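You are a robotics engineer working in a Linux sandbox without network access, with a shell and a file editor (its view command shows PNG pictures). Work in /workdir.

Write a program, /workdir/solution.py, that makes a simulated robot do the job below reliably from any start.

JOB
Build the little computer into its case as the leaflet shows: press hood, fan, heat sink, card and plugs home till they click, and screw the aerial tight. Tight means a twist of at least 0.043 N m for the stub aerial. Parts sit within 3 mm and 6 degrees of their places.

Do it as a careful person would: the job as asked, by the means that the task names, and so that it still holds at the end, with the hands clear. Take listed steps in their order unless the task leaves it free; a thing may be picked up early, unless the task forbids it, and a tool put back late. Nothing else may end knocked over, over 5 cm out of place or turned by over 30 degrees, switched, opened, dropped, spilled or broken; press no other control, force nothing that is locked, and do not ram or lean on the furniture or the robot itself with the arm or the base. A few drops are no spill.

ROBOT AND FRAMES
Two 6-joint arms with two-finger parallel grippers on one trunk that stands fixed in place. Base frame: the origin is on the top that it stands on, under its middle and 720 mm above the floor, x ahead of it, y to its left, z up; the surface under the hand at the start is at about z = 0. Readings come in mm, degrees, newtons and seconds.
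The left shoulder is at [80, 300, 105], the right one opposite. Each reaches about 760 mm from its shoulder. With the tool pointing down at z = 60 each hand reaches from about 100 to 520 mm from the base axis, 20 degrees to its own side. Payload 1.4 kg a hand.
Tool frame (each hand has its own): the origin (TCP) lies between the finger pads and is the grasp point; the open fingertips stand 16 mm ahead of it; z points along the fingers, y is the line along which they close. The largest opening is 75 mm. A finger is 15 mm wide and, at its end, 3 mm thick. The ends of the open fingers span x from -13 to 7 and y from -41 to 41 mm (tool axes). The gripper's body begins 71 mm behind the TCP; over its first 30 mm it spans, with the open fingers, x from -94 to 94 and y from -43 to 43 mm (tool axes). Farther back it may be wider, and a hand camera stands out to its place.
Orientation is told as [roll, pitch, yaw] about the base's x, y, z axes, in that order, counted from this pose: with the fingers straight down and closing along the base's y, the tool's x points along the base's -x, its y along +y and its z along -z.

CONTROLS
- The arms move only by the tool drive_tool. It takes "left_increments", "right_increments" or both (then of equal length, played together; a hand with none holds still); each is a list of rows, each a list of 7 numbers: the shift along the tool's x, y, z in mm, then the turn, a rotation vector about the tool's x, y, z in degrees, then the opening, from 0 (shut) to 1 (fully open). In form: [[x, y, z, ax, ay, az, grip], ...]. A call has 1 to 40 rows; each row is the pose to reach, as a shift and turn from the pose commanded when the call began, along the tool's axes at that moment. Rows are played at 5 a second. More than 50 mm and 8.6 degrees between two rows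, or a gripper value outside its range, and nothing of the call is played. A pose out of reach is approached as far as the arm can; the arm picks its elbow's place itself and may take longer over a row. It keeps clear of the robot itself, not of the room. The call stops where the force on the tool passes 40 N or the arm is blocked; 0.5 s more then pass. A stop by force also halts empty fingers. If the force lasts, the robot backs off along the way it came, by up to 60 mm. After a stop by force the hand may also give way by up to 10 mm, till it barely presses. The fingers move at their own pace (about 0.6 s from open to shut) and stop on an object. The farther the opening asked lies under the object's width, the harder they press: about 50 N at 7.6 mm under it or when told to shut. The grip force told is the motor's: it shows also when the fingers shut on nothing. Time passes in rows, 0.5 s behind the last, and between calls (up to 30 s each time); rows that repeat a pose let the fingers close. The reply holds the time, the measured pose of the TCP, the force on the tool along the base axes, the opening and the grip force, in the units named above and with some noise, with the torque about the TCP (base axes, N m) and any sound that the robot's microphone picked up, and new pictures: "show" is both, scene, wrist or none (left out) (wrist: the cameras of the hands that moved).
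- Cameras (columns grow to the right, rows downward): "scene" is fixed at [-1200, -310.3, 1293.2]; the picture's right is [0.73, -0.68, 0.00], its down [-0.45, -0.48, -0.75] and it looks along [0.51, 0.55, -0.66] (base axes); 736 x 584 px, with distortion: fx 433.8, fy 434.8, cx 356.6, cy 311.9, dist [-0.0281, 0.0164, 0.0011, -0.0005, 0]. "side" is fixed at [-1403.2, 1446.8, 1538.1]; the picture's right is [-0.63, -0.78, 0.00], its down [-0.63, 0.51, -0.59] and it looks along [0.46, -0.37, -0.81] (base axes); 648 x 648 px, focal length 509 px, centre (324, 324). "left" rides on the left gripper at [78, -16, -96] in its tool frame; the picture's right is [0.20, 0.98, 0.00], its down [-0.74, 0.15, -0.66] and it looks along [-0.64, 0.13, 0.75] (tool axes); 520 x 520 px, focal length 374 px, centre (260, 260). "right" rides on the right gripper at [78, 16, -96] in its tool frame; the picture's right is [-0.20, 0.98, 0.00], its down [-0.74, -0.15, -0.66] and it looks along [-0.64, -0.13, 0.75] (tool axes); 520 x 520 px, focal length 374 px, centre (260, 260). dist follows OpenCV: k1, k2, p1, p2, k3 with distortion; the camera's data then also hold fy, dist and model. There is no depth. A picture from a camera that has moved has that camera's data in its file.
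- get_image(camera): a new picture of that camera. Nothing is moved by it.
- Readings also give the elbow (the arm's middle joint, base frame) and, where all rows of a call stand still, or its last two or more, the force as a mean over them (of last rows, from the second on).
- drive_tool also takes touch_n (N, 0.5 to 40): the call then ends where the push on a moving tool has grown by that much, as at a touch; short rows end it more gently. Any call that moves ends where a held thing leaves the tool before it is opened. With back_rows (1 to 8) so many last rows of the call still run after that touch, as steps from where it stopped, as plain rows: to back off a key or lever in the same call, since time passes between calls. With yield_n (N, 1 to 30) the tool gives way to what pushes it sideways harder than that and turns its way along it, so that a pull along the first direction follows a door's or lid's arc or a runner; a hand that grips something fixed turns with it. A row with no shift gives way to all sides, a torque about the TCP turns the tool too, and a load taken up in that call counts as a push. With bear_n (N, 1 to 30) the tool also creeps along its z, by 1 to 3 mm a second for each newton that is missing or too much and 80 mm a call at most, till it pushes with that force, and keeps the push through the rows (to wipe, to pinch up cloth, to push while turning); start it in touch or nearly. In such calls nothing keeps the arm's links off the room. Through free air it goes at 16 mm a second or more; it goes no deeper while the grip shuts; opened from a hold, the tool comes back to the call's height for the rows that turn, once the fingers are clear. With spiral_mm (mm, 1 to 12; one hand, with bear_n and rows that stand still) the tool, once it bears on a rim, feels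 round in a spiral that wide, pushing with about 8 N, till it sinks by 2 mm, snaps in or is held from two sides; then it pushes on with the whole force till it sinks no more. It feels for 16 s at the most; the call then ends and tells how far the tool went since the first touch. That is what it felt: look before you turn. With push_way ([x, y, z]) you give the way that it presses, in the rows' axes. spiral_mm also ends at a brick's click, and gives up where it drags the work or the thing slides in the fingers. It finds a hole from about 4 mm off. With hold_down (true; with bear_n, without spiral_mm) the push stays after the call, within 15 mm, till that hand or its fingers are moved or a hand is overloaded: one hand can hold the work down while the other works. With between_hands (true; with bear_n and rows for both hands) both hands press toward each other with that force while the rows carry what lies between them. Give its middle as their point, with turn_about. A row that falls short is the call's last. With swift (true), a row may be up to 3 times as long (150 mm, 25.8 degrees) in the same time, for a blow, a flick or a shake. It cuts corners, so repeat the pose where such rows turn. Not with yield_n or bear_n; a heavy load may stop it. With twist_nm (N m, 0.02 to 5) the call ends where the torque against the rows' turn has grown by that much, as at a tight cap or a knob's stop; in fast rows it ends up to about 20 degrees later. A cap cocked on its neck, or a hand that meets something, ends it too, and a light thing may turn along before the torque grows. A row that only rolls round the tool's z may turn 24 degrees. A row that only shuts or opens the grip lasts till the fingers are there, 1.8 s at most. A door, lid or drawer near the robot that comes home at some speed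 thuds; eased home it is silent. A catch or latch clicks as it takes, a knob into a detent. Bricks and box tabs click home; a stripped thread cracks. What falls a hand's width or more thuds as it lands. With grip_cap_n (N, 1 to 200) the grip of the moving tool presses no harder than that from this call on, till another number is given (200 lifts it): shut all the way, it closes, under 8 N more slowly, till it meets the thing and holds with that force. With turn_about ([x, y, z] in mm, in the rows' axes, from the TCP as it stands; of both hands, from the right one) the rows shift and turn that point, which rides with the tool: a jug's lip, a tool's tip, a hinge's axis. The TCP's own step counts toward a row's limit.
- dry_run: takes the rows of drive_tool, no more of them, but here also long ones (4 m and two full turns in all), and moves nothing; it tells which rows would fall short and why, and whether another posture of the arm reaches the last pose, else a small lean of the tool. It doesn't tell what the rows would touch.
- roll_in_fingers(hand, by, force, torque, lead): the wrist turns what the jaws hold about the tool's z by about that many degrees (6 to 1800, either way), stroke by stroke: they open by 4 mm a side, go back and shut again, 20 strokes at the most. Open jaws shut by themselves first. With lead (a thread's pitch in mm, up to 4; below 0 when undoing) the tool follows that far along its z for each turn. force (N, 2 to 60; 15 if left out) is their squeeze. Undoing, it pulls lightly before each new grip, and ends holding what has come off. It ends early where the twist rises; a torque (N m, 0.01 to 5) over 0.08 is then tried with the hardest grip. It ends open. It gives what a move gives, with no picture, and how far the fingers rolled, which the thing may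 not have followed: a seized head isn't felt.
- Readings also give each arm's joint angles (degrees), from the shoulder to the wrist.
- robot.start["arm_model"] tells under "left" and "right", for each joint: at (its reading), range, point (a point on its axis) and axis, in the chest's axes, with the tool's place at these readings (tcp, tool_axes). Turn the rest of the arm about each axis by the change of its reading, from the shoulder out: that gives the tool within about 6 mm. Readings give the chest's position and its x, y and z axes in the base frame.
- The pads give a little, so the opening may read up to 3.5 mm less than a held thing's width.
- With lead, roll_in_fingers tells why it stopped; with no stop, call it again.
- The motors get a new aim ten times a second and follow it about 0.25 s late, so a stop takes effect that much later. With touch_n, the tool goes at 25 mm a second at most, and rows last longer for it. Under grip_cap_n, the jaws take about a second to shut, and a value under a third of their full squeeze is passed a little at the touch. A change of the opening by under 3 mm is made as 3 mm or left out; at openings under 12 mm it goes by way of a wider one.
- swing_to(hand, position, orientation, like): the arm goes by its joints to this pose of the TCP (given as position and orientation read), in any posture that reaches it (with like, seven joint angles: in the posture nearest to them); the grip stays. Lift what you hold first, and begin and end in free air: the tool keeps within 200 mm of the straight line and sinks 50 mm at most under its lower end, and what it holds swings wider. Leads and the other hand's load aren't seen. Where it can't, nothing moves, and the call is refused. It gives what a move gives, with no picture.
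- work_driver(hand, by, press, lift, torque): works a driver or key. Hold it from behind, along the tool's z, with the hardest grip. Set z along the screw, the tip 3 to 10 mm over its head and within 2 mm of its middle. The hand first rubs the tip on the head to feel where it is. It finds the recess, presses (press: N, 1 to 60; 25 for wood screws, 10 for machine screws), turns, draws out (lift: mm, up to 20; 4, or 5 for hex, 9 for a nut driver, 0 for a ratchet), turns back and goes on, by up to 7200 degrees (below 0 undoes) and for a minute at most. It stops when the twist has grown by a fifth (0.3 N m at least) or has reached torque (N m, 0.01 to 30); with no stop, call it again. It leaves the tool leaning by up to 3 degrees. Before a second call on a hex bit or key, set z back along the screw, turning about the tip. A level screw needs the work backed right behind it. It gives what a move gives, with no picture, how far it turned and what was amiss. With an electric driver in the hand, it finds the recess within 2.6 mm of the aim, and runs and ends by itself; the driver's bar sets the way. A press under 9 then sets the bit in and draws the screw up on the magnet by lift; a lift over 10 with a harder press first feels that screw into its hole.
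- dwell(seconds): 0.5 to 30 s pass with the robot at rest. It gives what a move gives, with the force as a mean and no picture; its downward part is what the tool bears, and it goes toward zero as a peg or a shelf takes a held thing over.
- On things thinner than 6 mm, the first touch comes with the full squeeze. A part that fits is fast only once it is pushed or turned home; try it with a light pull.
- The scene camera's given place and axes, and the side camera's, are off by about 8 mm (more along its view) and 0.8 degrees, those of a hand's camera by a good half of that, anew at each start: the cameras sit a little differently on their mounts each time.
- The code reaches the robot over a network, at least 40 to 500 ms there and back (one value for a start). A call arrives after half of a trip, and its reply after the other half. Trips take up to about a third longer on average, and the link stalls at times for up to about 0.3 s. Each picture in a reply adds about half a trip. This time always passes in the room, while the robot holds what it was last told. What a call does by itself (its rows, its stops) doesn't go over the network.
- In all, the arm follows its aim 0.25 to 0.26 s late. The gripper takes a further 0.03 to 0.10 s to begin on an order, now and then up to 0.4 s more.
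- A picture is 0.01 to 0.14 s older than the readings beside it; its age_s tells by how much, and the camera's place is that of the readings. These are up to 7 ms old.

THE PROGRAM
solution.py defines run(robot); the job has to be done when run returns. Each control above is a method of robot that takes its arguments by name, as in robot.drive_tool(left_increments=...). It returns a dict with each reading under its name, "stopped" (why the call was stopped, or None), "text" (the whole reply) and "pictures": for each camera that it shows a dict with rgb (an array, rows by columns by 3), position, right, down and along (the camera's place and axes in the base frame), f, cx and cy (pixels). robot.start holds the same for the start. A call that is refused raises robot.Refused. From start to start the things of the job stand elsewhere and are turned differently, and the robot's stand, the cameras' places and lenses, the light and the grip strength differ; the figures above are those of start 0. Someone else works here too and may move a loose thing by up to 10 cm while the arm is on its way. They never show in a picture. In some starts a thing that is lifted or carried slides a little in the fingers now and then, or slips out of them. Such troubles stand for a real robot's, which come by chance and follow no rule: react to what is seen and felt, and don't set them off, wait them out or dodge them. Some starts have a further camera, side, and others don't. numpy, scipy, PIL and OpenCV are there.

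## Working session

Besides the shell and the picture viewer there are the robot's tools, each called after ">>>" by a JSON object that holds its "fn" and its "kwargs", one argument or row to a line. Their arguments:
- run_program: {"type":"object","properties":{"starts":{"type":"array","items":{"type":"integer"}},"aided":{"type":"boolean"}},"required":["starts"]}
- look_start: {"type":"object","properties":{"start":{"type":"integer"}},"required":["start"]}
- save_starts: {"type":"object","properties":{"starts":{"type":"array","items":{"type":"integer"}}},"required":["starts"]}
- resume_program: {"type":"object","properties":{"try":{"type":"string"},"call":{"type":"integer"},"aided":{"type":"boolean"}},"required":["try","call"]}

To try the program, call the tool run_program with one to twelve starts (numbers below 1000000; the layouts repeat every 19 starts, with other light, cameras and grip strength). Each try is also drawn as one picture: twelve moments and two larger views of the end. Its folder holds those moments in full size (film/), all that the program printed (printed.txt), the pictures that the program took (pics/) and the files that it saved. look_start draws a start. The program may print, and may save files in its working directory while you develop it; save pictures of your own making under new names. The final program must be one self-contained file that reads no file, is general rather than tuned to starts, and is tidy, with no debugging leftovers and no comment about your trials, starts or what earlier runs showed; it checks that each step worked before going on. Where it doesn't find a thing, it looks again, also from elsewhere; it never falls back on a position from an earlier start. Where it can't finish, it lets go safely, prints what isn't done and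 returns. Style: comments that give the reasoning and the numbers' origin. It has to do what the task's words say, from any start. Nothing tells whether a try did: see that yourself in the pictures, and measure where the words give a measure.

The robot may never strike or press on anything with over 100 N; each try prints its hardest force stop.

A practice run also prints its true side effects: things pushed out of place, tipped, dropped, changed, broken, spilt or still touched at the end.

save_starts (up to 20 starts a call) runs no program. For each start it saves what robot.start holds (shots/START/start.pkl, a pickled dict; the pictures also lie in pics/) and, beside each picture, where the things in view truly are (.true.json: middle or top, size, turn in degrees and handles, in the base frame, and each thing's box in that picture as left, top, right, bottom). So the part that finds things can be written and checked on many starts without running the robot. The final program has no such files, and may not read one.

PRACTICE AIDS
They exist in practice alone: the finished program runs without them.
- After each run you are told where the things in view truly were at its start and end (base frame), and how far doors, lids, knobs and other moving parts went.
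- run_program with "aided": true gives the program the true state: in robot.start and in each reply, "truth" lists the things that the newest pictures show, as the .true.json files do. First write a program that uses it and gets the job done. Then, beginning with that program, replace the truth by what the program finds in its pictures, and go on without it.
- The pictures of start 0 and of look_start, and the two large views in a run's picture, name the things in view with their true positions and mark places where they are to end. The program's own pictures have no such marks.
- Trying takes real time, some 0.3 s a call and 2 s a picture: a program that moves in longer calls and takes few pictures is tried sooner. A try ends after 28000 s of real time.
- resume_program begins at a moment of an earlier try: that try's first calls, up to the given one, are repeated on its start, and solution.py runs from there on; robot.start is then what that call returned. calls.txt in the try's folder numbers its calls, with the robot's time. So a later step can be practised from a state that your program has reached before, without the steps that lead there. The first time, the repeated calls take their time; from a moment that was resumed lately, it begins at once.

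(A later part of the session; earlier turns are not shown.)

```bash
cd /workdir; cat src/p2_vision.py src/p3_arm.py
```

```text
# ---------------------------------------------------------------------------------------------
# Pictures: fitting a shape's edges to those that a picture shows.

class Picture:
    FAINT = 0.06  # the contrast, as a part of the brightness for each pixel, of an edge that counts half

    def __init__(self, picture):
        self.rgb, self.focal = picture["rgb"], picture["f"]
        self.centre = np.array([picture["cx"], picture["cy"]]) - 0.5
        self.size = np.array(self.rgb.shape[1::-1])
        self.image = cv2.GaussianBlur(self.rgb.astype(np.float32) / 255, (0, 0), 0.6)
        self.gx, self.gy = (cv2.Scharr(self.image, cv2.CV_32F, *way) / 32 for way in ((1, 0), (0, 1)))
        self.light = self.image.mean(2) + 0.08
        self.maps = None

    def project(self, points):
        return self.focal * points[..., :2] / points[..., 2:] + self.centre

    def inside(self, points, margin=3):
        pixels = self.project(points)
        return (points[..., 2] > 20) & ((pixels > margin) & (pixels < self.size - 1 - margin)).all(-1)

    @staticmethod
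    def sample(image, pixels, how=cv2.INTER_LINEAR):
        pixels = pixels.astype(np.float32)
        return cv2.remap(image, pixels[..., 0], pixels[..., 1], how, borderMode=cv2.BORDER_REPLICATE)

    def visible(self, shape, at, others):
        """The edge samples in view, for a shape at this pose to the camera and the others round it."""
        eye = inv(at)[:3, 3]
        to_eye = unit(eye - shape.points)
        a, b = (to_eye * shape.face).sum(1), (to_eye * shape.other_face).sum(1)
        k = np.flatnonzero(np.where(shape.sharp, np.maximum(a, b) > 0.06, a * b < 0) & (shape.weight > 0))
        k = k[self.inside(carry(at, shape.points[k]))]
        k = k[~shape.hides(eye, shape.points[k])]
        for other, other_at, grow in others:
            back = inv(other_at)
            k = k[~other.hides(back[:3, 3], carry(back @ at, shape.points[k]), grow)]
        return k

    def lines(self, shape, at, k):
        """For these samples: place to the camera, pixel, normal in the picture, and weight in pixels."""
        points = carry(at, shape.points[k])
        pixels = self.project(points)
        along = 10 * (self.project(points + 0.1 * shape.way[k] @ at[:3, :3].T) - pixels)
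        return points, pixels, unit(along)[:, ::-1] * (-1, 1), norm(along) * shape.length[k] * shape.weight[k]

    def match(self, pixels, normals, spread):
        """How far along each normal the likeliest edge lies, and how sure it is (0 to 1)."""
        reach = np.ceil(2.2 * spread + 1)
        offsets = np.arange(-reach, reach + 0.01, 0.5)
        at = pixels[:, None] + offsets[:, None] * normals[:, None]
        gx, gy = (self.sample(g, at, cv2.INTER_CUBIC) for g in (self.gx, self.gy))
        nx, ny = normals.T[..., None, None]
        across, along = norm(gx * nx + gy * ny), norm(gy * nx - gx * ny)[:, 1:-1]
        a, b, c = across[:, :-2], across[:, 1:-1], across[:, 2:]
        peaks = offsets[1:-1] + 0.25 * np.clip((a - c) / np.minimum(a - 2 * b + c, -1e-9), -1, 1)
        contrast = np.maximum(b - 1.2 * along, 0) / self.sample(self.light, at)[:, 1:-1]
        sure = ((b >= a) & (b > c)) * contrast ** 2 / (contrast ** 2 + self.FAINT ** 2)
        merit = sure * (1 + 1.5 * np.minimum(contrast, 0.5)) * np.exp(-0.5 * (peaks / spread) ** 2)
        best = np.arange(len(merit)), merit.argmax(1)
        return peaks[best], sure[best]

    def slopes(self, points, normals, at):
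        """How each sample moves along its normal, in pixels, for a small motion of the shape."""
        g = np.c_[normals, -(normals * points[:, :2]).sum(1) / points[:, 2]] * (self.focal / points[:, 2:])
        return np.c_[g @ at[:3, :3], np.radians(np.cross(points - at[:3, 3], g) @ at[:3, :3])]

    def fit(self, shape, at, prior, cov, others, spreads=(3, 2, 1.4, 1, 1, 0.8)):
        """Pulls the shape onto the picture's edges, within ever narrower bands (pixels)."""
        stiffness = np.linalg.inv(cov)
        for i, spread in enumerate(spreads):
            if i % 3 == 0:
                k = self.visible(shape, at, others)
            if len(k) < 20:
                return NO_FIT
            points, pixels, normals, weight = self.lines(shape, at, k)
            miss, sure = self.match(pixels, normals, spread)
            slopes, pull, d = self.slopes(points, normals, at), stiffness @ diff(at, prior), np.zeros(6)
            for _ in range(3):
                # Blur ties neighbouring pixels together: three of them count as one measurement.
                w = sure * weight / 3 / ((spread / 2) ** 2 + (miss - slopes @ d) ** 2)
                info = slopes.T @ (slopes * w[:, None])
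                d = np.linalg.solve(info + stiffness, slopes.T @ (w * miss) + pull)
            at = at @ step(d)
        miss = miss - slopes @ d
        score = np.average(sure * np.exp(-0.5 * (miss / 0.7) ** 2), weights=weight)
        return Fit(at, float(score), float(weight.sum()), info, slopes.T @ (w * miss))

    def edge_maps(self):
        """For each of 12 directions, how much nearer an edge of it lies than is usual thereabouts."""
        if self.maps is None:
            xx, xy, yy = ((a * b).sum(2) for a, b in ((self.gx, self.gx), (self.gx, self.gy), (self.gy, self.gy)))
            power = np.hypot(xx - yy, 2 * xy)
            sure = power / (power + (1.3 * self.FAINT * self.light) ** 2)
            heading = np.arctan2(2 * xy, xx - yy)
            self.maps = []
            for angle in np.arange(12) * np.pi / 6:
                m = sure * np.maximum(3 * np.cos(heading - np.float32(angle)) - 2, 0)
                m = cv2.GaussianBlur(cv2.dilate(m, np.ones((2, 2))), (0, 0), 1.0)
                self.maps.append(m - 0.7 * cv2.blur(m, (15, 15)))
        return self.maps

    def slide(self, shape, at, cov, k, reach, samples=150):
        """The best match of the edge samples k within reach pixels, and the likeliest pose that gives it."""
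        k = k[self.inside(carry(at, shape.points[k]))]
        if len(k) < 20:
            return 0.0, at
        points, pixels, normals, weight = self.lines(shape, at, k)
        picks = np.searchsorted(np.cumsum(weight), (np.arange(samples) + 0.5) / samples * weight.sum())
        ways = np.round(np.arctan2(normals[picks, 1], normals[picks, 0]) * 12 / np.pi).astype(int) % 12
        maps, votes = self.edge_maps(), np.zeros((2 * reach + 1, 2 * reach + 1), np.float32)
        for (u, v), way in zip(np.round(pixels[picks] + 0.5).astype(int), ways):
            top, left = max(reach - v, 0), max(reach - u, 0)
            patch = maps[way][v - reach + top:v + reach + 1, u - reach + left:u + reach + 1]
            votes[top:top + patch.shape[0], left:left + patch.shape[1]] += patch
        shift = np.array(np.unravel_index(votes.argmax(), votes.shape))[::-1] - reach
        middle = carry(inv(at), points[picks].mean(0))
        goal = self.project(carry(at, middle)) + shift
        for _ in range(3):
            point = carry(at, middle)
            slopes = self.slopes(np.array([point, point]), np.eye(2), at)
            at = at @ step(cov @ slopes.T @ np.linalg.solve(slopes @ cov @ slopes.T, goal - self.project(point)))
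        return float(votes.max()) / samples, at

    def search(self, shape, at, cov, others, keep=3):
        """Fits a shape that may be further off than fit reaches: up to 2.5 deviations of cov."""
        points = carry(at, shape.sparse)
        points = points[self.inside(points)]
        if len(points) < 5:
            return NO_FIT
        root = np.linalg.cholesky(cov)
        moves = np.stack([self.slopes(points, np.tile(way, (len(points), 1)), at) @ root for way in np.eye(2)], 1)
        reach = int(np.clip(3 * np.linalg.norm(moves.mean(0), 2), 4, 70))
        # Sliding covers any shift in the picture. What is left over (mostly turn and size) is
        # tried in steps of 2.5 pixels or more, along the two ways in which it is largest.
        _, sizes, ways = np.linalg.svd((moves - moves.mean(0)).reshape(-1, 6) / np.sqrt(len(points)), False)
        counts = np.minimum(np.floor(sizes[:2] + 0.2), (5, 2))
        strides = 2.5 / np.maximum(counts + 0.5, 1)
        k = self.visible(shape, at, others)
        slid = [self.slide(shape, at @ step(root @ ((mix * strides) @ ways[:2])), cov, k, reach)
                for mix in itertools.product(*(np.arange(-n, n + 1) for n in counts))]
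        slid.sort(key=lambda found: -found[0])
        widest = max(3.0, 2.5 * sizes[2], *(strides * sizes[:2]))
        spreads = np.geomspace(widest, 0.8, 4 + round(3 * np.log(widest)))
        return max((self.fit(shape, start, at, cov, others, spreads) for _, start in slid[:keep]), key=lambda fit: fit.score)


@dataclass
class Fit:
    at: np.ndarray    # the shape's pose to the camera
    score: float      # the part of its visible edges that the picture bears out
    pixels: float     # the length of these edges
    info: np.ndarray  # what the picture alone tells of the pose (inverse covariance) ...
    pull: np.ndarray  # ... and where it would move it (times info)


NO_FIT = Fit(np.eye(4), 0.0, 0.0, np.zeros((6, 6)), np.zeros(6))


# ---------------------------------------------------------------------------------------------
# An arm as its motors read it.

class Arm:
    JOINTS = [0, 1, 3, 4, 5, 6]  # the third of the seven that are listed does not move
    # Friction stops each joint this far short of its aim. The amount repeats well, so a joint
    # that always arrives from the same side, aimed that much beyond, lands within 0.1 degrees.
    LAG = np.array([0.38, 0.95, 0.75, 0.58, 0.75, 0.6])
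    # The sides to arrive from: those of a hand that sinks; the first and fifth cancel sideways.
    ARRIVE = np.array([1, 1, 1, -1, 1, 1])
    RUN_UP = np.array([0.7, 1.1, 1.1, 1.1, 1.0, 0.9])  # longer than a joint's jerk as it breaks loose
    JERK = 0.3  # a joint that breaks loose jumps about this far: smaller moves are left out
    STIFFNESS = np.array([1.4, 1.4, 1.4, 0.175, 0.175, 0.175])  # N m a degree, from lag and force readings

    def __init__(self, robot, side):
        self.robot, self.side = robot, side
        model, chest = robot.start["arm_model"][side], robot.start["chest position"]
        self.zero = np.array(model["at"])[self.JOINTS]
        self.points = np.array(model["point"])[self.JOINTS] + chest
        self.axes = unit(np.array(model["axis"])[self.JOINTS])
        self.limits = np.array(model["range"], float)[self.JOINTS].T
        # Leaning back further or folding tighter, the arm would meet its own stand.
        self.limits[0, 1], self.limits[1, 2] = -38, 148
        self.tool_at_zero = frame(np.transpose(model["tool_axes"]), np.add(model["tcp"], chest))
        self.clicks = 0
        self.read(robot.start)
        self.aim, self.doubt, self.grip = self.tool, 1.0, min(self.opening / WIDEST, 1)
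        self.surprise = np.zeros(6)

    def chain(self, joints):
        """The tool's pose, and a point and the axis of each joint."""
        m, points, axes = np.eye(4), [], []
        for point, axis, angle in zip(self.points, self.axes, joints - self.zero):
            points.append(carry(m, point))
            axes.append(m[:3, :3] @ axis)
            link = pose(turn=axis * angle)
            link[:3, 3] = point - link[:3, :3] @ point
            m = m @ link
        return m @ self.tool_at_zero, np.array(points), np.array(axes)

    def forward(self, joints):
        return self.chain(joints)[0]

    def solve(self, goal, seed=None, margin=None):
        """Joint angles for a pose, or None. With a margin they keep so far inside their
        limits, and the tool leans as much as that needs."""
        if seed is None:
            reach = goal[:2, 3] - self.points[0, :2]
            bearing, yaw = np.degrees(np.arctan2([reach[1], -goal[0, 1]], [reach[0], goal[1, 1]]))
            seed = np.array([bearing, 0, 0, 0, 0, wrap(bearing - yaw)]) * self.axes[0, 2] + (0, 20, 90, 70, 90, 0)
        joints, weights = np.array(seed, float), np.array([1, 1, 1, 0.5, 0.5, 0.5])
        for _ in range(25):
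            tool, points, axes = self.chain(joints)
            error = weights * (np.kron(np.eye(2), tool[:3, :3]) @ diff(tool, goal))
            slopes = weights[:, None] * np.c_[np.radians(np.cross(axes, tool[:3, 3] - points)), axes].T
            move = np.linalg.solve(slopes.T @ slopes + 0.002 * np.eye(6), slopes.T @ error)
            move *= 25 / max(np.abs(move).max(), 25)
            if margin is not None:
                allowed = np.clip(joints + move, self.limits[0] + margin, self.limits[1] - margin) - joints
                held = 1e4 * (np.abs(allowed - move) > 1e-6)
                move = np.linalg.solve(slopes.T @ slopes + np.diag(0.002 + held), slopes.T @ error + held * allowed)
                move *= 25 / max(np.abs(move).max(), 25)
            joints += move
            if np.abs(move).max() < 0.01:
                return joints if norm(error[:3]) < (0.1 if margin is None else 5) else None
        return None

    def slack(self, joints):
        """How far the joints stay from their limits, their lag allowed for."""
        return -np.inf if joints is None else (np.minimum(joints - self.limits[0], self.limits[1] - joints) - self.LAG).min()

    def read(self, reply):
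        self.reply = reply
        self.clicks += any(line.startswith("heard") and ("snap" in line or "click" in line) for line in reply["text"].splitlines())
        roll, pitch, yaw = reply[self.side + "_orientation"]
        turned = flat(yaw=yaw) @ pose(turn=(0, pitch, 0)) @ pose(turn=(roll, 0, 0))
        self.tool = pose(reply[self.side + "_position"]) @ turned @ DOWN
        listed = np.array(reply[self.side + "_joint angles"])[self.JOINTS]
        solved = self.solve(self.tool, listed)  # the pose is told more finely than the angles
        self.joints = listed if solved is None else solved
        self.opening = reply[self.side + "_opening"]

    def push(self):
        """The upward force on the tool; friction alone shows as up to 4 N."""
        return self.reply[self.side + "_ft_force"][2]

    def aimed(self):
        joints = self.solve(self.aim, self.joints)
        return self.joints if joints is None else joints

    def drive(self, poses, grip=None, **options):
        """Plays the poses as rows; tells whether all were played. Rows count from the pose last
        commanded, which is not told, so it is kept in aim, and guessed anew after any stop."""
        self.grip = self.grip if grip is None else float(np.clip(grip, 0, 1))
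        show = options.pop("show", "none")
        for first in range(0, len(poses), 40):
            part = poses[first:first + 40]
            rows = [diff(self.aim, goal).tolist() + [self.grip] for goal in part]
            options["show"] = show if first + 40 >= len(poses) else "none"
            self.read(self.robot.drive_tool(**{self.side + "_increments": rows}, **options))
            self.aim = part[-1]
            if self.reply["stopped"] or "out of reach" in self.reply["text"]:
                self.lose_aim()
                return False
        return True

    def lose_aim(self, ahead=0):
        self.aim, self.doubt = self.forward(self.joints + ahead * self.ARRIVE * self.LAG), 1.0

    def between(self, start, end, stride):
        """Evenly spaced joint angles from start to end, that move the tool by at most stride mm
        and 8.2 degrees each (a row may have 50 and 8.6)."""
        count = 1
        while True:
            way = np.linspace(start, end, count + 1)
            tools = [self.forward(joints) for joints in way]
            steps = np.array([diff(a, b) for a, b in zip(tools, tools[1:])])
            excess = max(norm(steps[:, :3]).max() / stride, norm(steps[:, 3:]).max() / 8.2)
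            if excess <= 1:
                return list(way[1:])
            count = max(count + 1, int(count * excess))

    def follow(self, way, exact=False, **options):
        """Plays joint angles through free air. Where the joints end, less the lag that their
        last motion leaves, shows what was really commanded. That is averaged into aim: each
        ending scatters by 0.15 degrees, and the lag changes by 0.3 over 30 degrees of travel."""
        expected = self.joints
        for joints in way:
            expected = np.clip(expected, joints - self.LAG, joints + self.LAG)
        doubt = self.doubt + min(norm(way[-1] - self.joints) / 100, 0.4) ** 2 + 0.003
        if not self.drive([self.forward(joints) for joints in way], **options):
            return False
        gain = 0 if self.push() > 6 else doubt / (doubt + (0.15 if exact else 0.5) ** 2)
        self.surprise = self.joints - expected
        self.aim, self.doubt = self.forward(way[-1] + gain * (self.joints - expected)), doubt * (1 - gain)
        return True

    def leading(self, way):
        """Rows for a way that starts where the joints are. Each joint is aimed ahead by its lag from
        the first row on, so that all of them start together."""
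        moves = np.diff(way, axis=0)
        ahead = self.LAG * np.clip(3 * moves / (np.abs(moves).mean(0) + 1e-9), -1, 1)
        return np.where(np.abs(moves).sum(0) > self.JERK, way[1:] + ahead, way[0])

    def load(self, joints, point, force):
        """How far beyond these angles to aim, for the joints' springs to press straight down with
        this force at a point of the tool. (An aim that only lies deeper would tilt the soft wrist.)"""
        tool, points, axes = self.chain(joints)
        return -force * np.cross(axes, carry(tool, point) - points)[:, 2] / 1000 / self.STIFFNESS

    def run_up(self, joints):
        return joints - self.ARRIVE * (self.LAG + self.RUN_UP)

    def landing(self, joints):
        """The rows that take the arm from its run-up to these joint angles."""
        return [self.run_up(joints)] * 2 + [joints + self.ARRIVE * (self.LAG - left * self.RUN_UP) for left in (0.85, 0.4, 0, 0)]


# ---------------------------------------------------------------------------------------------
# What is known: a tree of frames with one covariance over all of them (an error-state Kalman
# filter). A part hangs from the table, a hand or another part; a camera from its hand.

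class Belief:
    # What a joint's gear gives under the hand's weight, in degrees for each mm of its lever.
    SAG = np.array([0, 0.0009, 0.0009, 0.006, 0.006, 0])
    BIAS = np.array([1.2, 1.2, 1.2, 1.5, 1.5, 2.5])  # the readings' lasting errors
    STRAY = np.array([0.12, 0.12, 0.12, 0.2, 0.2, 0.2])  # and those that change with the posture

    def __init__(self, arms):
        self.arms, self.slots, self.cov = arms, {}, np.zeros((0, 0))
        self.parent, self.local, self.errors, self.posture = {}, {}, {}, {}
        for side, arm in arms.items():
            self.put(side + " foot", "table", pose(arm.points[0]), (4, 4, 2, 0.5, 0.5, 0.5))
            camera = arm.robot.start["pictures"][side]
            mount = inv(arm.tool) @ frame(np.c_[camera["right"], camera["down"], camera["along"]], camera["position"])
            self.put(side + " eye", side, mount, (2.5, 2.5, 5.5, 0.35, 0.35, 0.35))
            for kind, spread in (("bias", self.BIAS), ("stray", self.STRAY)):
                self.renew((side, kind), spread)
                self.errors[side, kind] = np.zeros(6)
            self.posture[side] = arm.joints

    def renew(self, key, spread):
        if key not in self.slots:
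            self.slots[key] = slice(len(self.cov), len(self.cov) + 6)
            self.cov = np.pad(self.cov, (0, 6))
        self.cov[self.slots[key]] = self.cov[:, self.slots[key]] = 0
        self.loosen(key, spread)

    def loosen(self, key, spread):
        """Adds doubt: six standard deviations, or a covariance."""
        self.cov[self.slots[key], self.slots[key]] += np.diag(np.square(spread)) if np.ndim(spread) == 1 else spread

    def put(self, name, parent, local, spread):
        self.parent[name], self.local[name] = parent, local
        self.renew(name, spread)

    def attach(self, name, parent):
        """Hangs a frame from another parent, where it is."""
        local, slopes = self.relative(parent, name)
        change = np.eye(len(self.cov))
        change[self.slots[name]] = slopes
        self.parent[name], self.local[name], self.cov = parent, local, change @ self.cov @ change.T

    def offsets(self, side, joints):
        tool, points, axes = self.arms[side].chain(joints)
        levers = (np.cross(carry(tool, np.array([-35, 0, -100])) - points, (0, 0, -1)) * axes).sum(1)
        return self.errors[side, "bias"] + self.errors[side, "stray"] + self.SAG * levers

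    def stand(self, side):
        return self.local[side + " foot"] @ pose(-self.arms[side].points[0])

    def tool_at(self, side, joints):
        """Where the tool truly is when the joints read so."""
        return self.stand(side) @ self.arms[side].forward(joints + self.offsets(side, joints))

    def joints_for(self, side, goal, seed=None, margin=None):
        """What the joints must read for the tool to be truly at the goal, or None."""
        arm, goal = self.arms[side], inv(self.stand(side)) @ goal
        joints = arm.solve(goal, seed)
        if margin is None:
            return None if joints is None else joints - self.offsets(side, joints - self.offsets(side, joints))
        near = seed if joints is None else joints
        return arm.solve(goal @ inv(arm.forward(near + self.offsets(side, near))) @ arm.forward(near), seed, margin)

    def where(self, name):
        if name == "table":
            return np.eye(4)
        if name in self.arms:
            return self.tool_at(name, self.arms[name].joints)
        return self.where(self.parent[name]) @ self.local[name]

    def slopes(self, name):
        """How the frame moves, in the table's axes, with each number of the state."""
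        if name == "table":
            return np.zeros((6, len(self.cov)))
        if name in self.arms:
            out, (_, points, axes) = self.slopes(name + " foot"), self.arms[name].chain(self.arms[name].joints)
            out[:, self.slots[name, "bias"]] = out[:, self.slots[name, "stray"]] = np.c_[np.radians(np.cross(points, axes)), axes].T
        else:
            out = self.slopes(self.parent[name])
            out[:, self.slots[name]] = adjoint(self.where(name))
        return out

    def relative(self, a, b):
        """The pose of b in a, and how it moves with the state."""
        at = self.where(b)
        return inv(self.where(a)) @ at, adjoint(inv(at)) @ (self.slopes(b) - self.slopes(a))

    def moved(self, side):
        """The passing errors fade over some 40 degrees of motion, and new ones come."""
        joints, key = self.arms[side].joints, (side, "stray")
        kept = np.exp(-norm(joints - self.posture[side]) / 40 - 0.02)
        self.errors[key] *= kept
        self.cov[self.slots[key]] *= kept
        self.cov[:, self.slots[key]] *= kept
        self.loosen(key, self.STRAY * np.sqrt(1 - kept ** 2))
        self.posture[side] = joints

    def learn(self, eye, name, fit, floor):
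        """Takes in a fit. No fit is better than the shape's sizes are: floor is its least covariance."""
        at, slopes = self.relative(eye, name)
        soften = np.linalg.inv(np.eye(6) + fit.info @ floor)
        info, evidence = soften @ fit.info, soften @ (fit.info @ diff(at, fit.at) + fit.pull)
        gain = self.cov @ slopes.T @ np.linalg.inv(np.eye(6) + info @ slopes @ self.cov @ slopes.T)
        change = gain @ evidence
        self.cov -= gain @ info @ slopes @ self.cov
        self.cov = (self.cov + self.cov.T) / 2
        for key, slot in self.slots.items():
            if key in self.local:
                self.local[key] = self.local[key] @ step(change[slot])
            else:
                self.errors[key] += change[slot]
```

```bash
cd /workdir; cat src/p4_cell.py
```

```text
# ---------------------------------------------------------------------------------------------
# The parts, in the leaflet's order.

@dataclass
class Part:
    name: str
    shape: Shape
    host: str = None      # what it goes onto ...
    seat: tuple = None    # ... and where, in the host's frame
    turns: tuple = (0,)   # the yaws in which it fits there
    lead: float = 0.0     # how far over its seat it first meets its pins, socket or stud
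    hover: float = 0.0    # how far over its seat it is lined up: clear of these and of its neighbours
    play: float = 0.7     # how well it is lined up: about half of what its chamfers catch
    holds: tuple = ()     # x, y, height of the fingertips, yaw of the closing line from y, width


HALVES, QUARTERS, ROUND = (0, 180), (0, 90, 180, 270), tuple(range(0, 360, 30))
PARTS = {part.name: part for part in (
    Part("base", base_shape()),
    Part("holder", holder_shape()),
    # The board lies too flat to take by its edges: its two USB sockets make a handle.
    Part("board", board_shape(), "base", (0, 0, 15.9), (0,), 7.1, 11, 0.8, ((22, -8.5, 5, 0, 25.7), (22, -8.5, 5.5, 90, 16))),
    Part("heat sink", sink_shape(), "board", (-18, -8, 1.9), QUARTERS, 4.1, 8, 0.55, ((0, 0, 5, 0, 22), (0, 0, 5, 90, 22))),
    Part("card", card_shape(), "board", (-14, 19, 1.9), HALVES, 6.1, 10, 0.6, ((0, 0, 12, 0, 4.7), (0, 0, 10, 90, 33))),
    Part("hood", hood_shape(), "base", (0, 0, 10), (0,), 9, 14, 0.9, ((0, 0, 24, 0, 58.7),)),
    Part("fan", fan_shape(), "hood", (-18, -8, 37.8), QUARTERS, 6, 10, 0.6, ((0, 0, 4, 0, 34), (0, 0, 4, 90, 34))),
    # The aerial passes the window's rim by 2 mm only: it is lined up over the roof.
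    Part("aerial", aerial_shape(), "board", (26, 18, 8.7), ROUND, 8.2, 27, 0.6,
         tuple((0, 0, 41, yaw, 10.8) for yaw in ROUND[:6])),
    Part("receiver", plug_shape(49.3), "board", (22.05, 0, 2.9), HALVES, 12.4, 19, 0.6, ((0, 0, 35, 90, 18), (0, 0, 35, 0, 8.5))),
    Part("stick", plug_shape(57.3), "board", (22.05, -17, 2.9), HALVES, 12.4, 19, 0.6, ((0, 0, 43, 90, 18), (0, 0, 43, 0, 8.5))),
)}
IN_HOLDER = {"aerial": (30.2, 20, 11.8), "receiver": (28, -20, 12), "stick": (-28, -20, 12)}
OTHER = {"left": "right", "right": "left"}
TIPS = np.array([-1.5, 0, 16])  # the middle of the fingers' ends, in the tool's frame
# The robot's own mast: a round foot, a block, and a pole that leans back.
MAST = (Shape().turned((0, 0), [(0, 104), (60, 104)]).turned((0, 0), [(60, 80), (100, 80)])
        .hull([level(circle(46), (-2, 0), 100), level(circle(46), (-90, 0), 600)]).done(6))


# ---------------------------------------------------------------------------------------------
# The robot at its table: seeing, and getting about.

class Cell:
    GOOD = 0.45            # the least score of a true fit; false ones of small shapes reach 0.4
    OVERHEAD = 80          # the things about that are not modelled are lower than this
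    LYING = (25, 25, 0.3, 0.2, 0.2, 15)  # how far off a thing on the table is looked for
    # How a part may move in the fingers, in the tool's axes: as they shut, as it is pressed, as it slips.
    CLOSING = (0.4, 1.5, 0.3, 1, 0.7, 1.5)
    PRESSED = (0.25, 0.2, 0.5, 0.4, 1, 0.3)
    SLIPPING = (0.8, 0.3, 4, 0.7, 5, 0.7)

    def __init__(self, robot):
        self.robot = robot
        self.arms = {side: Arm(robot, side) for side in ("left", "right")}
        self.belief = Belief(self.arms)
        self.held = {side: None for side in self.arms}
        self.seated = {"base"}

    def known(self):
        return [name for name in PARTS if name in self.belief.parent]

    def picture(self, side):
        """The picture that came with the arm's last move, or else a new one."""
        arm = self.arms[side]
        if side not in arm.reply["pictures"]:
            arm.reply["pictures"] = self.robot.get_image(camera=side)["pictures"]
        self.belief.moved(side)
        return Picture(arm.reply["pictures"][side])

    def hiders(self, side, but):
        """What may hide a shape from this camera, each grown by the doubt about its place."""
        to_eye = inv(self.belief.where(side + " eye"))
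        things = [(PARTS[name].shape, to_eye @ self.belief.where(name), 0.3) for name in self.known() if name != but]
        opening = self.arms[side].opening + (3 if self.held[side] == but else 0)  # the pads sink into a held part
        return things + [(hand_shape(round(opening)), to_eye @ self.belief.where(side), 0.8)]

    def see_fingers(self, side, picture):
        """The open fingers show how the camera sits on its hand."""
        at, slopes = self.belief.relative(side + " eye", side)
        fit = picture.search(hand_shape(self.arms[side].opening), at, slopes @ self.belief.cov @ slopes.T, [])
        if fit.score > 0.5:
            self.belief.learn(side + " eye", side, fit, np.diag(np.square((0.3, 0.3, 0.3, 0.5, 0.5, 0.5))))
        return fit.score > 0.5

    def in_fingers(self, name, spread):
        to_part = adjoint(inv(self.belief.local[name]))
        return to_part @ np.diag(np.square(spread)) @ to_part.T

    def play_of(self, name):
        """How the part may have got away from where it is believed to be, as a covariance."""
        parent = self.belief.parent[name]
        if parent in self.arms:
            return self.in_fingers(name, self.SLIPPING)
        return np.diag(np.square((6, 6, 0.1, 0.05, 0.05, 4) if parent == "table" else (1, 1, 2, 1.5, 1.5, 2)))

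    def floor_of(self, name, at):
        """A fit's least error. Rounded edges and highlights shift an outline by some 0.2 mm, which
        on a small part looks like a large change of distance or tilt. A held part shows the same
        side in every picture, so its errors do not average out, and count three times."""
        shape = PARTS[name].shape
        ray = (inv(at)[:3, 3] - shape.middle) * 0.25 / shape.radius
        floor = np.diag(np.square([0.1] * 3 + [np.degrees(0.15 / shape.radius)] * 3))
        floor[:3, :3] += np.outer(ray, ray)
        floor[5, 5] += 1e4 * (PARTS[name].turns == ROUND)  # nothing shows a round part's yaw
        to_origin = adjoint(pose(shape.middle))
        return to_origin @ floor @ to_origin.T * (9 if self.belief.parent[name] in self.arms else 1)

    def see(self, side, picture, name):
        """Measures a part in the picture; tells whether it was there."""
        belief, shape, eye = self.belief, PARTS[name].shape, side + " eye"
        at, slopes = belief.relative(eye, name)
        cov, others = slopes @ belief.cov @ slopes.T, self.hiders(side, name)
        floor = self.floor_of(name, at)
        fit = picture.search(shape, at, cov + np.diag([0.04] * 6), others, keep=2)
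        if fit.score < 0.75:
            wide = picture.search(shape, at, cov + self.play_of(name), others)
            apart = norm(picture.project(carry(wide.at, shape.sparse)) - picture.project(carry(at, shape.sparse))) if wide.score else 0
            if wide.score > max(fit.score + 0.07, self.GOOD) and np.mean(apart) > 1.5:
                belief.loosen(name, self.play_of(name))
                fit = wide
                print("   WIDE", name)
        self.last = name, fit, others, at
        if fit.score < self.GOOD or fit.pixels < 80:
            return False
        belief.learn(eye, name, fit, floor)
        return True

    def look(self, side, *names):
        """Measures the parts in a new picture; returns those that were not seen."""
        picture = self.picture(side)
        return [name for name in names if not self.see(side, picture, name)]

    def obstacles(self, but=()):
        loads = self.held.values()
        return [(PARTS[name].shape, self.belief.where(name)) for name in self.known()
                if name not in but and name not in loads] + [(MAST, np.eye(4))]

    def is_free(self, side, way, floor, margin):
        """Whether the hand and its load keep over the floor, and clear of all, at these joint angles."""
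        moving = [(hand_shape(round(self.arms[side].opening)), np.eye(4))]
        if self.held[side]:
            moving.append((PARTS[self.held[side]].shape, self.belief.local[self.held[side]]))
        things = self.obstacles() + [(hand_shape(75), self.belief.where(OTHER[side]))]
        for joints in way:
            tool = self.belief.tool_at(side, joints)
            for shape, local in moving:
                at = tool @ local
                if carry(at, shape.sparse)[:, 2].min() < floor:
                    return False
                if any(gap(shape, at, other, other_at, margin) < margin for other, other_at in things):
                    return False
        return True

    def climb(self, side, joints, height):
        """Joint angles straight up from these, until the tool is at this height. Far out, the
        wrist's range ends, and the tool leans."""
        way, tool = [joints], self.belief.tool_at(side, joints)
        rise = height - tool[2, 3]
        for up in np.linspace(0, rise, int(np.ceil(rise / 25)) + 1)[1:] if rise > 1 else ():
            joints = self.belief.joints_for(side, flat(z=up) @ tool, joints, margin=3)
            if joints is None:
                break
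            way.append(joints)
        return way

    def route(self, side, start, end):
        """A way from start to end: straight up, across at the least height that is free, straight down."""
        arm = self.arms[side]
        far = norm(arm.forward(start)[:2, 3] - arm.forward(end)[:2, 3]) > 40
        for height in range(100 if far else 40, 280, 20):
            up, down = self.climb(side, start, height), self.climb(side, end, height)[::-1]
            middle = (up[-1] + down[0]) / 2
            for bend in (None, (0, -15, 8, 0, 0, 0), (0, 12, -16, 0, 0, 0)):  # straight, drawn in, or further out
                stops = [up[-1], down[0]] if bend is None else [up[-1], middle + bend, down[0]]
                across = [up[-1]] + [q for a, b in zip(stops, stops[1:]) for q in arm.between(a, b, 25)]
                if (bend is None or arm.slack(stops[1]) > 0) and self.is_free(side, across, self.OVERHEAD if far else 10, 12):
                    # The arm runs 0.25 s behind and would cut the corners: it waits a row at each.
                    return up + ([up[-1]] if len(up) > 1 else []) + stops[1:] + ([down[0]] if len(down) > 1 else []) + down[1:]
        raise Trouble(f"no free way for the {side} arm")

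    def play(self, side, stops, last=(), **options):
        """Moves through the stops, then plays the rows last."""
        arm = self.arms[side]
        way = [q for a, b in zip([arm.aimed()] + stops, stops) for q in arm.between(a, b, 45)]
        if not arm.follow(way + list(last), **options):
            raise Trouble(f"the {side} arm was stopped: {arm.reply['stopped'] or 'out of reach'}")

    def reach(self, side, goal):
        joints = self.belief.joints_for(side, goal)
        if self.arms[side].slack(joints) < 0:
            raise Trouble(f"the {side} arm cannot reach {goal[:3, 3].round()}")
        return joints

    def travel(self, side, joints, **options):
        arm = self.arms[side]
        self.play(side, self.route(side, arm.joints, joints)[1:], [joints] * 2, **options)

    def land(self, side, goal, **options):
        """A short, exact move."""
        arm, joints = self.arms[side], self.reach(side, goal)
        run_up = np.clip(arm.run_up(joints), arm.limits[0] + 2, arm.limits[1] - 2)
        rise = self.belief.where(side)[2, 3] - self.belief.tool_at(side, run_up)[2, 3]
        stops = self.climb(side, joints, goal[2, 3] + rise)[:0:-1] if rise > 15 else []
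        self.play(side, stops + [run_up], np.clip(arm.landing(joints), arm.limits[0] + 2, arm.limits[1] - 2)[1:], exact=True, **options)

    def rows_through(self, side, poses):
        arm = self.arms[side]
        way = [arm.joints]
        for goal in poses:
            joints = self.belief.joints_for(side, goal, way[-1], margin=2)
            way.append(way[-1] if joints is None else joints)
        return list(arm.leading(np.array(way)))

    def line_to(self, side, goal, stride):
        start = self.belief.where(side)
        shift = diff(start, goal)
        count = int(np.ceil(max(norm(shift[:3]) / stride, norm(shift[3:]) / 4, 1)))
        return self.rows_through(side, [start @ step(shift * (i + 1) / count) for i in range(count)])

    def glide(self, side, goal, stride=8, **options):
        """A straight move at close quarters."""
        rows = self.line_to(side, goal, stride)
        self.play(side, rows[:1], rows[1:] + rows[-1:] * 2, **options)

    def bear(self, side, rows, **options):
        """Plays rows in touch with something, where the joints' lag tells nothing of the aim."""
        arm = self.arms[side]
        way = [q for a, b in zip([arm.aimed()] + rows, rows) for q in arm.between(a, b, 45)]
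        return arm.drive([arm.forward(joints) for joints in way], **options)
```

```bash
cd /workdir; cat src/p6_job.py; cat dev/hooks.py dev/rp.py dev/viz.py dev/sheet.py dev/ed.py dev/build.py
```

```text
# ---------------------------------------------------------------------------------------------
# The job.

@dataclass
class Plan:
    side: str
    grasp: np.ndarray  # the tool in the part's frame
    width: float
    merit: float
    turn: float = 0.0  # the part's yaw on its host


class Job(Cell):
    PARKED = np.array([-15, -10, 104, 80, 90, 0])
    SPARE = 14  # how much wider than a part the fingers open to take it

    def seat_of(self, part, turn):
        return self.belief.where(part.host) @ flat(*part.seat, turn)

    def top_of(self, name):
        return carry(self.belief.where(name), PARTS[name].shape.sparse)[:, 2].max()

    def grasps(self, part):
        for (x, y, z, yaw, width), flip, lean in itertools.product(part.holds, HALVES, (0, 10, -10, 20, -20, 30, -30)):
            # A leaning finger's end dips by half its width times the sine.
            tips = flat(x, y, z + 6.3 * abs(np.sin(np.radians(lean))), yaw + flip)
            yield tips @ DOWN @ pose(turn=(0, lean, 0)) @ pose(-TIPS), width, lean

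    def ease(self, side, part, tool, width, rise):
        """How well the hand stands at this pose and rise over it: the least of its joints' slack
        (degrees) and of twice the room round its fingers (mm), up to 12."""
        arm, least = self.arms[side], 12.0
        for up in (0, rise):
            least = min(least, arm.slack(self.belief.joints_for(side, flat(z=up) @ tool)) - 1.5)
            if least < 0:
                return least
        hands = [hand_shape(min(round(width + spare), 75)) for spare in (0, 6)]
        return min(least, 2 * min(gap(hand, tool, other, at, 8) for other, at in self.obstacles([part.name]) for hand in hands) - 1)

    def plans(self, part):
        found = []
        for side in self.arms:
            for grasp, width, lean in self.grasps(part):
                at_pick = self.ease(side, part, self.belief.where(part.name) @ grasp, width, 20)
                for turn in part.turns if at_pick > 0 else ():
                    at_seat = self.ease(side, part, self.seat_of(part, turn) @ grasp, width, part.hover + 8)
                    if at_seat > 0:
                        found.append(Plan(side, grasp, width, min(at_pick, 6) + at_seat - 0.4 * abs(lean), turn))
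        return sorted(found, key=lambda plan: -plan.merit)

    def park(self, side):
        if np.abs(self.arms[side].joints - self.PARKED).max() > 5:
            self.travel(side, self.PARKED)

    def over(self, side, goal, height, **options):
        """Travels to a place over the goal, with the tool at about this height."""
        self.park(OTHER[side])
        self.travel(side, self.climb(side, self.reach(side, goal), height)[-1], show="wrist", **options)

    def hosts(self, name):
        """What the part stands on, from the table up."""
        parent = self.belief.parent[name]
        return self.hosts(parent) + [parent] if parent in PARTS else []

    def straddle(self, part, plan):
        """Brings the open fingers down on both sides of the part."""
        side, arm, belief = plan.side, self.arms[plan.side], self.belief
        goal = belief.where(part.name) @ plan.grasp
        # The fingers line up just over the part's top, where a landing's swing touches nothing.
        rise = self.top_of(part.name) + 8 - carry(goal, TIPS)[2]
        self.over(side, goal, max(100, goal[2, 3] + rise + 15), grip=(plan.width + self.SPARE) / WIDEST)
        for _ in range(5):
            if part.name in self.look(side, *self.hosts(part.name), part.name):
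                raise Trouble(f"the {part.name} is not where it was")
            goal = belief.where(part.name) @ plan.grasp
            error = diff(flat(z=rise) @ goal, belief.where(side))
            print("  hover", error.round(2), arm.surprise.round(2))
            if norm(error[:2]) < 1.6 and abs(error[2]) < 3 and norm(error[3:]) < 1.5:
                break
            self.land(side, flat(z=rise) @ goal, show="wrist")
        self.glide(side, goal, show="wrist")
        self.look(side, *self.hosts(part.name), part.name)
        print("  down", diff(belief.where(part.name) @ plan.grasp, belief.where(side)).round(2), arm.surprise.round(2), arm.reply[side + "_ft_force"])

    def pick(self, part, plan):
        side, arm, belief = plan.side, self.arms[plan.side], self.belief
        self.straddle(part, plan)
        arm.drive([arm.aim] * 2, grip=0, grip_cap_n=200, show="wrist")
        if not plan.width - 5 < arm.opening < plan.width + 2:
            raise Trouble(f"the fingers shut to {arm.opening} mm on the {part.name}")
        belief.attach(part.name, side)
        belief.loosen(part.name, self.in_fingers(part.name, self.CLOSING))
        self.held[side] = part.name
        self.look(side, part.name)
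        self.glide(side, flat(z=25) @ belief.where(side), show="wrist")
        self.look(side, part.name)
        print("  lifted", arm.opening, diff(inv(plan.grasp), belief.local[part.name]).round(2), arm.surprise.round(2))

    def offset(self, part, plan):
        """Looks how far the part is from its seat, in the seat's axes."""
        around = [name for name in ("base", "board", "hood") if name in self.seated and name != part.name]
        missing = self.look(plan.side, *around, part.name)
        arm = self.arms[plan.side]
        if self.held[plan.side] and arm.opening < plan.width - 4:
            raise Trouble(f"the {part.name} has slipped out")
        error = diff(self.seat_of(part, plan.turn), self.belief.where(part.name))
        print("  offset", part.name, error.round(2), missing, arm.surprise.round(2), arm.reply[plan.side + "_ft_force"], arm.reply["time_s"])
        return error

    def line_up(self, part, plan):
        """Brings the held part to hang over its seat. Each landing scatters by about 0.6 mm, so
        it is repeated until one is good, with a little less asked each time."""
        for i in range(9):
            error = self.offset(part, plan)
            if norm(error[:2]) < part.play + 0.05 * i and abs(error[2] - part.hover) < 2.5 and norm(error[3:]) < 1 + 0.05 * i:
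                return
            # The first landing at a new place may be 5 mm off, so it keeps higher.
            height = part.hover + 10 * (error[2] > part.hover + 16 or self.arms[plan.side].push() > 6)
            self.land(plan.side, flat(z=height) @ self.seat_of(part, plan.turn) @ inv(self.belief.local[part.name]), show="wrist")

    def touched(self, name):
        self.belief.loosen("base", (0.3, 0.3, 0.02, 0.02, 0.02, 0.2))
        self.belief.loosen(name, self.in_fingers(name, self.PRESSED))

    def lower(self, side, goal):
        """Sinks the held part to this pose at 20 mm a second, and lets it bear with about 4 N."""
        arm, local = self.arms[side], self.belief.local[self.held[side]]
        rows = self.line_to(side, flat(z=-1) @ goal @ inv(local), 4)
        load = arm.load(rows[-1], local[:3, 3], 3)
        self.bear(side, rows + [rows[-1] + load] * 3, show="wrist")
        self.touched(self.held[side])

    def press(self, side, point):
        """Presses straight down at this point of the tool, harder and harder, until something clicks.
        Push fits need up to 24 N; the gears' give costs a tenth of what is asked."""
        arm, clicks, start = self.arms[side], self.arms[side].clicks, self.arms[side].joints
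        for low, high in ((4, 20), (20, 27), (27, 34)):
            loads = [arm.load(start, point, force) for force in (*np.linspace(low, high, 5)[1:], high, high)]
            self.bear(side, [start + load + arm.LAG * np.clip(load, -1, 1) for load in loads], show="wrist")
            print("  press", high, arm.reply[side + "_ft_force"], (arm.joints - start).round(1))
            if arm.clicks > clicks or arm.reply["stopped"]:
                break
        self.relax(side)
        return arm.clicks > clicks

    def relax(self, side):
        """Takes the push off, or the hand would plunge when it lets go."""
        for _ in range(2):
            self.bear(side, [self.arms[side].joints] * 2, show="wrist")
            print("  relaxed", self.arms[side].reply[side + "_ft_force"])
            if self.arms[side].push() < 6:
                break

    def release(self, side, parent, width):
        """Opens the fingers, and draws them up clear of the part."""
        arm, belief, name = self.arms[side], self.belief, self.held[side]
        belief.attach(name, parent)
        belief.loosen(name, self.play_of(name) / 16)
        self.held[side] = None
        arm.drive([arm.aim] * 2, grip=(width + 7) / WIDEST)
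        self.withdraw(side, name)

    def withdraw(self, side, name):
        tool = self.belief.where(side)
        self.glide(side, flat(z=self.top_of(name) + 15 - carry(tool, TIPS)[2]) @ tool, show="wrist")

    def insert(self, part, plan):
        side, arm, belief = plan.side, self.arms[plan.side], self.belief
        goal = self.seat_of(part, plan.turn) @ inv(belief.local[part.name])
        self.over(side, goal, max(100, goal[2, 3] + part.hover + 20))
        clicks = arm.clicks
        for attempt in range(4):
            self.line_up(part, plan)
            self.lower(side, self.seat_of(part, plan.turn))
            error = self.offset(part, plan)
            if error[2] < max(part.lead - 2.5, 2) and norm(error[:2]) < 2:
                if part.name in ("board", "aerial"):
                    self.relax(side)
                    return
                if arm.clicks > clicks:
                    self.relax(side)
                    return
                done = self.press(side, belief.local[part.name][:3, 3])
                self.touched(part.name)
                self.offset(part, plan)
                if done:
                    return
            print("RETRY", part.name)
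            self.glide(side, flat(z=part.hover + 2 - error[2]) @ belief.where(side), show="wrist")
        raise Trouble(f"the {part.name} does not go in")

    def settle(self, part, plan):
        """Lets go of a part that is home, and looks that it stays there."""
        self.release(plan.side, part.host, plan.width)
        self.belief.put(part.name, part.host, flat(*part.seat, plan.turn) @ flat(z=3 * (part.name == "aerial")), (0.3, 0.3, 0.2, 0.3, 0.3, 0.4))
        error = self.offset(part, plan)
        self.seated.add(part.name)
        return error

    def round_aerial(self, yaw):
        part = PARTS["aerial"]
        return flat(0, 0, part.holds[0][2] + 2, yaw) @ DOWN @ pose(-TIPS)

    def stroke_room(self):
        """The hand, and the yaws from and to which it can best turn round the aerial: up to 160 degrees."""
        part, options = PARTS["aerial"], []
        for side in self.arms:
            eases = [self.ease(side, part, self.belief.where("aerial") @ self.round_aerial(yaw), 16, 5) for yaw in range(0, 360, 20)] * 2
            for first, count in itertools.product(range(18), range(2, 9)):
                least = min(eases[first:first + count + 1])
                if least > 1:
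                    options.append((count + least / 4, side, 20 * (first + count), 20 * first))
        if not options:
            raise Trouble("no hand can turn round the aerial")
        return max(options)[1:]

    def screw(self):
        """Turns the aerial down stroke by stroke. The fingers limit the twist: squeezing with
        about 24 N they slip on it at some 0.14 N m, three times what counts as tight."""
        part, belief = PARTS["aerial"], self.belief
        side, start, end = self.stroke_room()
        arm, yaws = self.arms[side], np.linspace(start, end, int(np.ceil((start - end) / 7)) + 1)
        self.straddle(part, Plan(side, self.round_aerial(start), 10.8, 0))
        twists, turned = [], 0
        while turned < 2400:
            poses = [belief.where("aerial") @ self.round_aerial(yaw) for yaw in yaws]
            arm.drive([arm.aim] * 2, grip=0, grip_cap_n=20)
            gripped = arm.opening
            self.bear(side, [row + arm.load(row, TIPS, 3) for row in self.rows_through(side, poses[1:])])
            twists.append(arm.reply[side + "_wrist_torque"][2])
            turned += start - end
            self.bear(side, [arm.joints])
            arm.drive([arm.aim] * 2, grip=22 / WIDEST)
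            print("  stroke", turned, twists[-1], gripped, arm.reply[side + "_ft_force"])
            if len(twists) > 4 and min(twists[-2:]) - np.median(twists[:3]) > 0.06:
                break
            rows = self.rows_through(side, poses[-2::-1])
            self.play(side, rows[:1], rows[1:] + rows[-1:] * 3, show="wrist")
            belief.loosen("aerial", (0.1, 0.1, 0.4, 0.3, 0.3, 0))
            self.look(side, "base", "hood", "aerial")
            print("  back", diff(poses[0], belief.where(side)).round(1), arm.surprise.round(2), belief.local["aerial"][:3, 3].round(1))
        self.withdraw(side, "aerial")
        return side, turned, twists
"""Development hooks: logs, overlays, truth-based finding."""
import sys,os,time,pickle; sys.path.insert(0,'/workdir/dev')
import main
from viz import *
from rec import Rec
REAL=sys.stdout
def quiet(): sys.stdout=open('verbose.txt','w',buffering=1)
def say(*a,**k): print(*a); print(*a,file=REAL,flush=True,**k)
TRUE={'base':'case base','holder':'plug holder','board':'computer board','heat sink':'heat sink','card':'servo card','hood':'case hood','fan':'cooling fan','aerial':'stub aerial','receiver':'trackball receiver','stick':'memory stick'}
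def extra(r): return [l for l in r['text'].split('\n') if not l.startswith(('left_','right_','chest','time','head','stops so far')) and 'joints allow' not in l and 'mean force' not in l]
def truth_of(r,name):
    for t in r.get('truth') or []:
        if t['name']==TRUE[name]: return t
class Log(Rec):
    def __getattr__(s,n):
        fn=Rec.__getattr__(s,n)
        def call(**kw):
            r=fn(**kw); s.last=r; e=extra(r) if 'text' in r else []
            if (e and n!='get_image') or r.get('stopped'): print(f'   [{s.n} {n} t={r.get("time_s")}]',r.get('stopped'),e,flush=True)
            return r
        return call
def install(job):
    os.makedirs('ov',exist_ok=True)
    cls=type(job); see0=cls.see; look0=cls.look
    def see(self,side,picture,name,*a,**k):
        t=time.process_time(); before=self.belief.local[name]
        ok=see0(self,side,picture,name,*a,**k); _,fit,others,at=self.last
        print(f'   see {self.robot.n} {name} {fit.score:.2f} px {fit.pixels:.0f} innov',diff(at,fit.at) if fit.score else None,'own',diff(before,self.belief.local[name]),f'{time.process_time()-t:.2f}s','' if ok else 'FAIL',flush=True)
        self._items.append((PARTS[name].shape,fit.at if fit.score else at,others)); self._txt+=f'\n{name} {fit.score:.2f}'; self._pic=picture
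        self.robot.note('fit',name=name,side=side,at=fit.at,score=fit.score,info=fit.info,joints=self.arms[side].joints,world=self.belief.where(name))
        return ok
    def look(self,side,*names,**k):
        self._items=[]; self._txt=f'{self.robot.n}'
        out=look0(self,side,*names,**k)
        if self._items: cv2.imwrite(f'ov/{self.robot.n:03d}.jpg',draw(self._pic,self._items,size=760,text=self._txt,pad=25),[1,92])
        return out
    cls.see=see; cls.look=look; job._items=[]; job._txt=''
def from_truth(job,r):
    for name in PARTS:
        t=truth_of(r,name)
        if t and name not in job.belief.parent and name not in IN_HOLDER:
            job.belief.put(name,'table',flat(*t['centre'][:2],0,t['yaw']),(.5,.5,.2,.1,.1,.5))
            if name=='holder':
                for n,p in IN_HOLDER.items(): job.belief.put(n,'holder',flat(*p),(.5,.5,.3,.7,.7,1.5))
def save(job,tag):
    rob=job.robot; job.robot=None
    rep={}
    for h,a in job.arms.items(): a.robot=None; rep[h]=a.reply; a.reply=None
    st={k:v for k,v in job.__dict__.items() if k not in('last','_items','_pic')}
    pickle.dump(st,open(f'state_{rob.n:03d}_{tag}.pkl','wb'))
    job.robot=rob
    for h,a in job.arms.items(): a.robot=rob; a.reply=rep[h]
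    print('STATE',rob.n,tag,'t',rob.last.get('time_s'),'cpu',round(time.process_time(),1),flush=True)
def restore(robot,path):
    job=Job.__new__(Job); job.__dict__.update(pickle.load(open(path,'rb'))); job.robot=robot
    robot.n=int(os.path.basename(path).split('_')[1])
    for a in job.arms.values():
        a.robot=robot; a.reply=dict(robot.start); a.reply['pictures']={}
    robot.last=robot.start
    return job
def aided_survey(job):
    robot=job.robot
    from_truth(job,robot.start)
    for side in job.arms: job.see_fingers(side,job.picture(side))
    for side in job.arms: job.play(side,[job.PARKED])
    for side in job.arms:
        for j1 in (-45,0,45):
            q=np.array([j1,-20,105,75,55,90.]); job.play(side,[q],[q],grip=0,show='wrist'); robot.note('survey',side=side)
            from_truth(job,robot.last); pic=job.picture(side)
            eye=inv(job.belief.where(side+' eye'))
            names=[n for n in('base','hood','board','holder','fan','heat sink','card') if n in job.belief.parent and pic.inside(carry(eye@job.belief.where(n),PARTS[n].shape.sparse)).mean()>.6]
            job.look(side,*names)
        job.play(side,[job.PARKED])
def refind(job,name):
    r=job.robot.get_image(camera='scene'); t=truth_of(r,name); say('refind',name,t and t['centre'])
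    job.belief.put(name,'table',flat(*t['centre'][:2],0,t['yaw']),(2,2,.2,.1,.1,1))
def do(job,name,turn=None):
    robot=job.robot; part=PARTS[name]
    for k in range(2):
        t0=time.process_time(); plans=job.plans(part); print('PART',name,[(p.side,p.width,p.turn,round(float(p.merit),1)) for p in plans[:4]],round(time.process_time()-t0,1))
        if not plans: say('no plan',name); return False
        plan=([p for p in plans if p.turn==turn and p.merit>3]+plans)[0]; job.plan=plan
        try: job.pick(part,plan); break
        except Trouble as t:
            say('trouble',t)
            if k: raise
            refind(job,'holder' if name in IN_HOLDER else name)
    save(job,name[:4]+'_picked')
    job.insert(part,plan)
    e=job.settle(part,plan); say(name,plan.side[0],plan.width,plan.turn,e[:3].round(1),end='; ') ; save(job,name[:4]+'_done')
    if name=='aerial': r=job.screw(); say('screw',r[0][0],r[1],end='; '); save(job,'screwed')
    return True
import sys,pickle,os; sys.path.insert(0,'/workdir/dev')
from viz import *; from rec import load
import main
def calls(run):
    L=load(f'/workdir/runs/{run}/log.pkl'); return [None]+[e for e in L[1:] if e[0]!='note'],L
def state(run,fn):
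    job=Job.__new__(Job); job.__dict__.update(pickle.load(open(f'/workdir/runs/{run}/{fn}','rb'))); return job
def feed(job,side,rep):
    job.arms[side].read(rep); return job.picture(side)
import sys; sys.path.insert(0,'/workdir/dev')
from main import *
from sheet import sheet
np.set_printoptions(precision=2,suppress=True,linewidth=190)
COLS=[(0,255,255),(255,0,255),(0,255,0),(0,0,255),(255,255,0),(255,128,0),(255,255,255)]*3
def draw(pic,items,scale=2,pad=14,box=None,gain=1.5,text='',size=None):
    """items: (shape, at, others)"""
    uvs=[pic.lines(s,at,pic.visible(s,at,o))[1] for s,at,o in items]
    al=np.concatenate(uvs+[np.zeros((0,2))])
    if box is None and len(al):
        lo=np.maximum(al.min(0).astype(int)-pad,0); hi=np.minimum(al.max(0).astype(int)+pad,520)
    else:
        box=box or (0,0,520,520); lo,hi=np.array(box[:2]),np.array(box[2:])
    if size: scale=min(size/max(hi-lo),6)
    im=pic.rgb[lo[1]:hi[1],lo[0]:hi[0],::-1]
    im=cv2.resize((255*(im/255.)**(1/gain)).astype(np.uint8),None,fx=scale,fy=scale,interpolation=cv2.INTER_CUBIC)
    for uv,col in zip(uvs,COLS):
        for u,v in np.round((uv-lo+.5)*scale-.5).astype(int):
            if u>=0 and v>=0: im[v:v+1+(scale>3),u:u+1+(scale>3)]=col
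    im=np.ascontiguousarray(im[::-1,::-1])
    for i,t in enumerate(text.split('\n')):
        cv2.putText(im,t,(3,14+15*i),0,.45,(0,0,0),3); cv2.putText(im,t,(3,14+15*i),0,.45,(255,255,255),1)
    return im
import sys,cv2,numpy as np
def sheet(ims,cols,out='/tmp/a.png',scale=1):
    ims=[cv2.resize(i,None,fx=scale,fy=scale,interpolation=cv2.INTER_CUBIC if scale>1 else cv2.INTER_AREA) for i in ims]
    h=max(i.shape[0] for i in ims);w=max(i.shape[1] for i in ims)
    W=np.zeros((h*((len(ims)+cols-1)//cols),w*cols,3),np.uint8)
    for k,i in enumerate(ims): W[k//cols*h:k//cols*h+i.shape[0],k%cols*w:k%cols*w+i.shape[1]]=i
    cv2.imwrite(out,W)
if __name__=='__main__':
    ims=[]
    for f in sys.argv[3:]:
        i=cv2.imread(f); cv2.putText(i,f.split('/')[-1][:-4],(4,14),0,.45,(0,255,255),1); ims.append(i)
    sheet(ims,int(sys.argv[1]),scale=float(sys.argv[2]))
def sub(f,a,b,c=1):
    f='/workdir/'+f; s=open(f).read(); assert a in s,(f,a); open(f,'w').write(s.replace(a,b,c))
def cut(f,a,b,new):
    """replace from a up to (not including) b; b None = end"""
    f='/workdir/'+f; s=open(f).read(); i=s.index(a); j=len(s) if b is None else s.index(b,i+1); open(f,'w').write(s[:i]+new+s[j:])
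import glob
src=''.join(open(f).read() for f in sorted(glob.glob('/workdir/src/p*.py')))
open('/workdir/dev/main.py','w').write(src)
```

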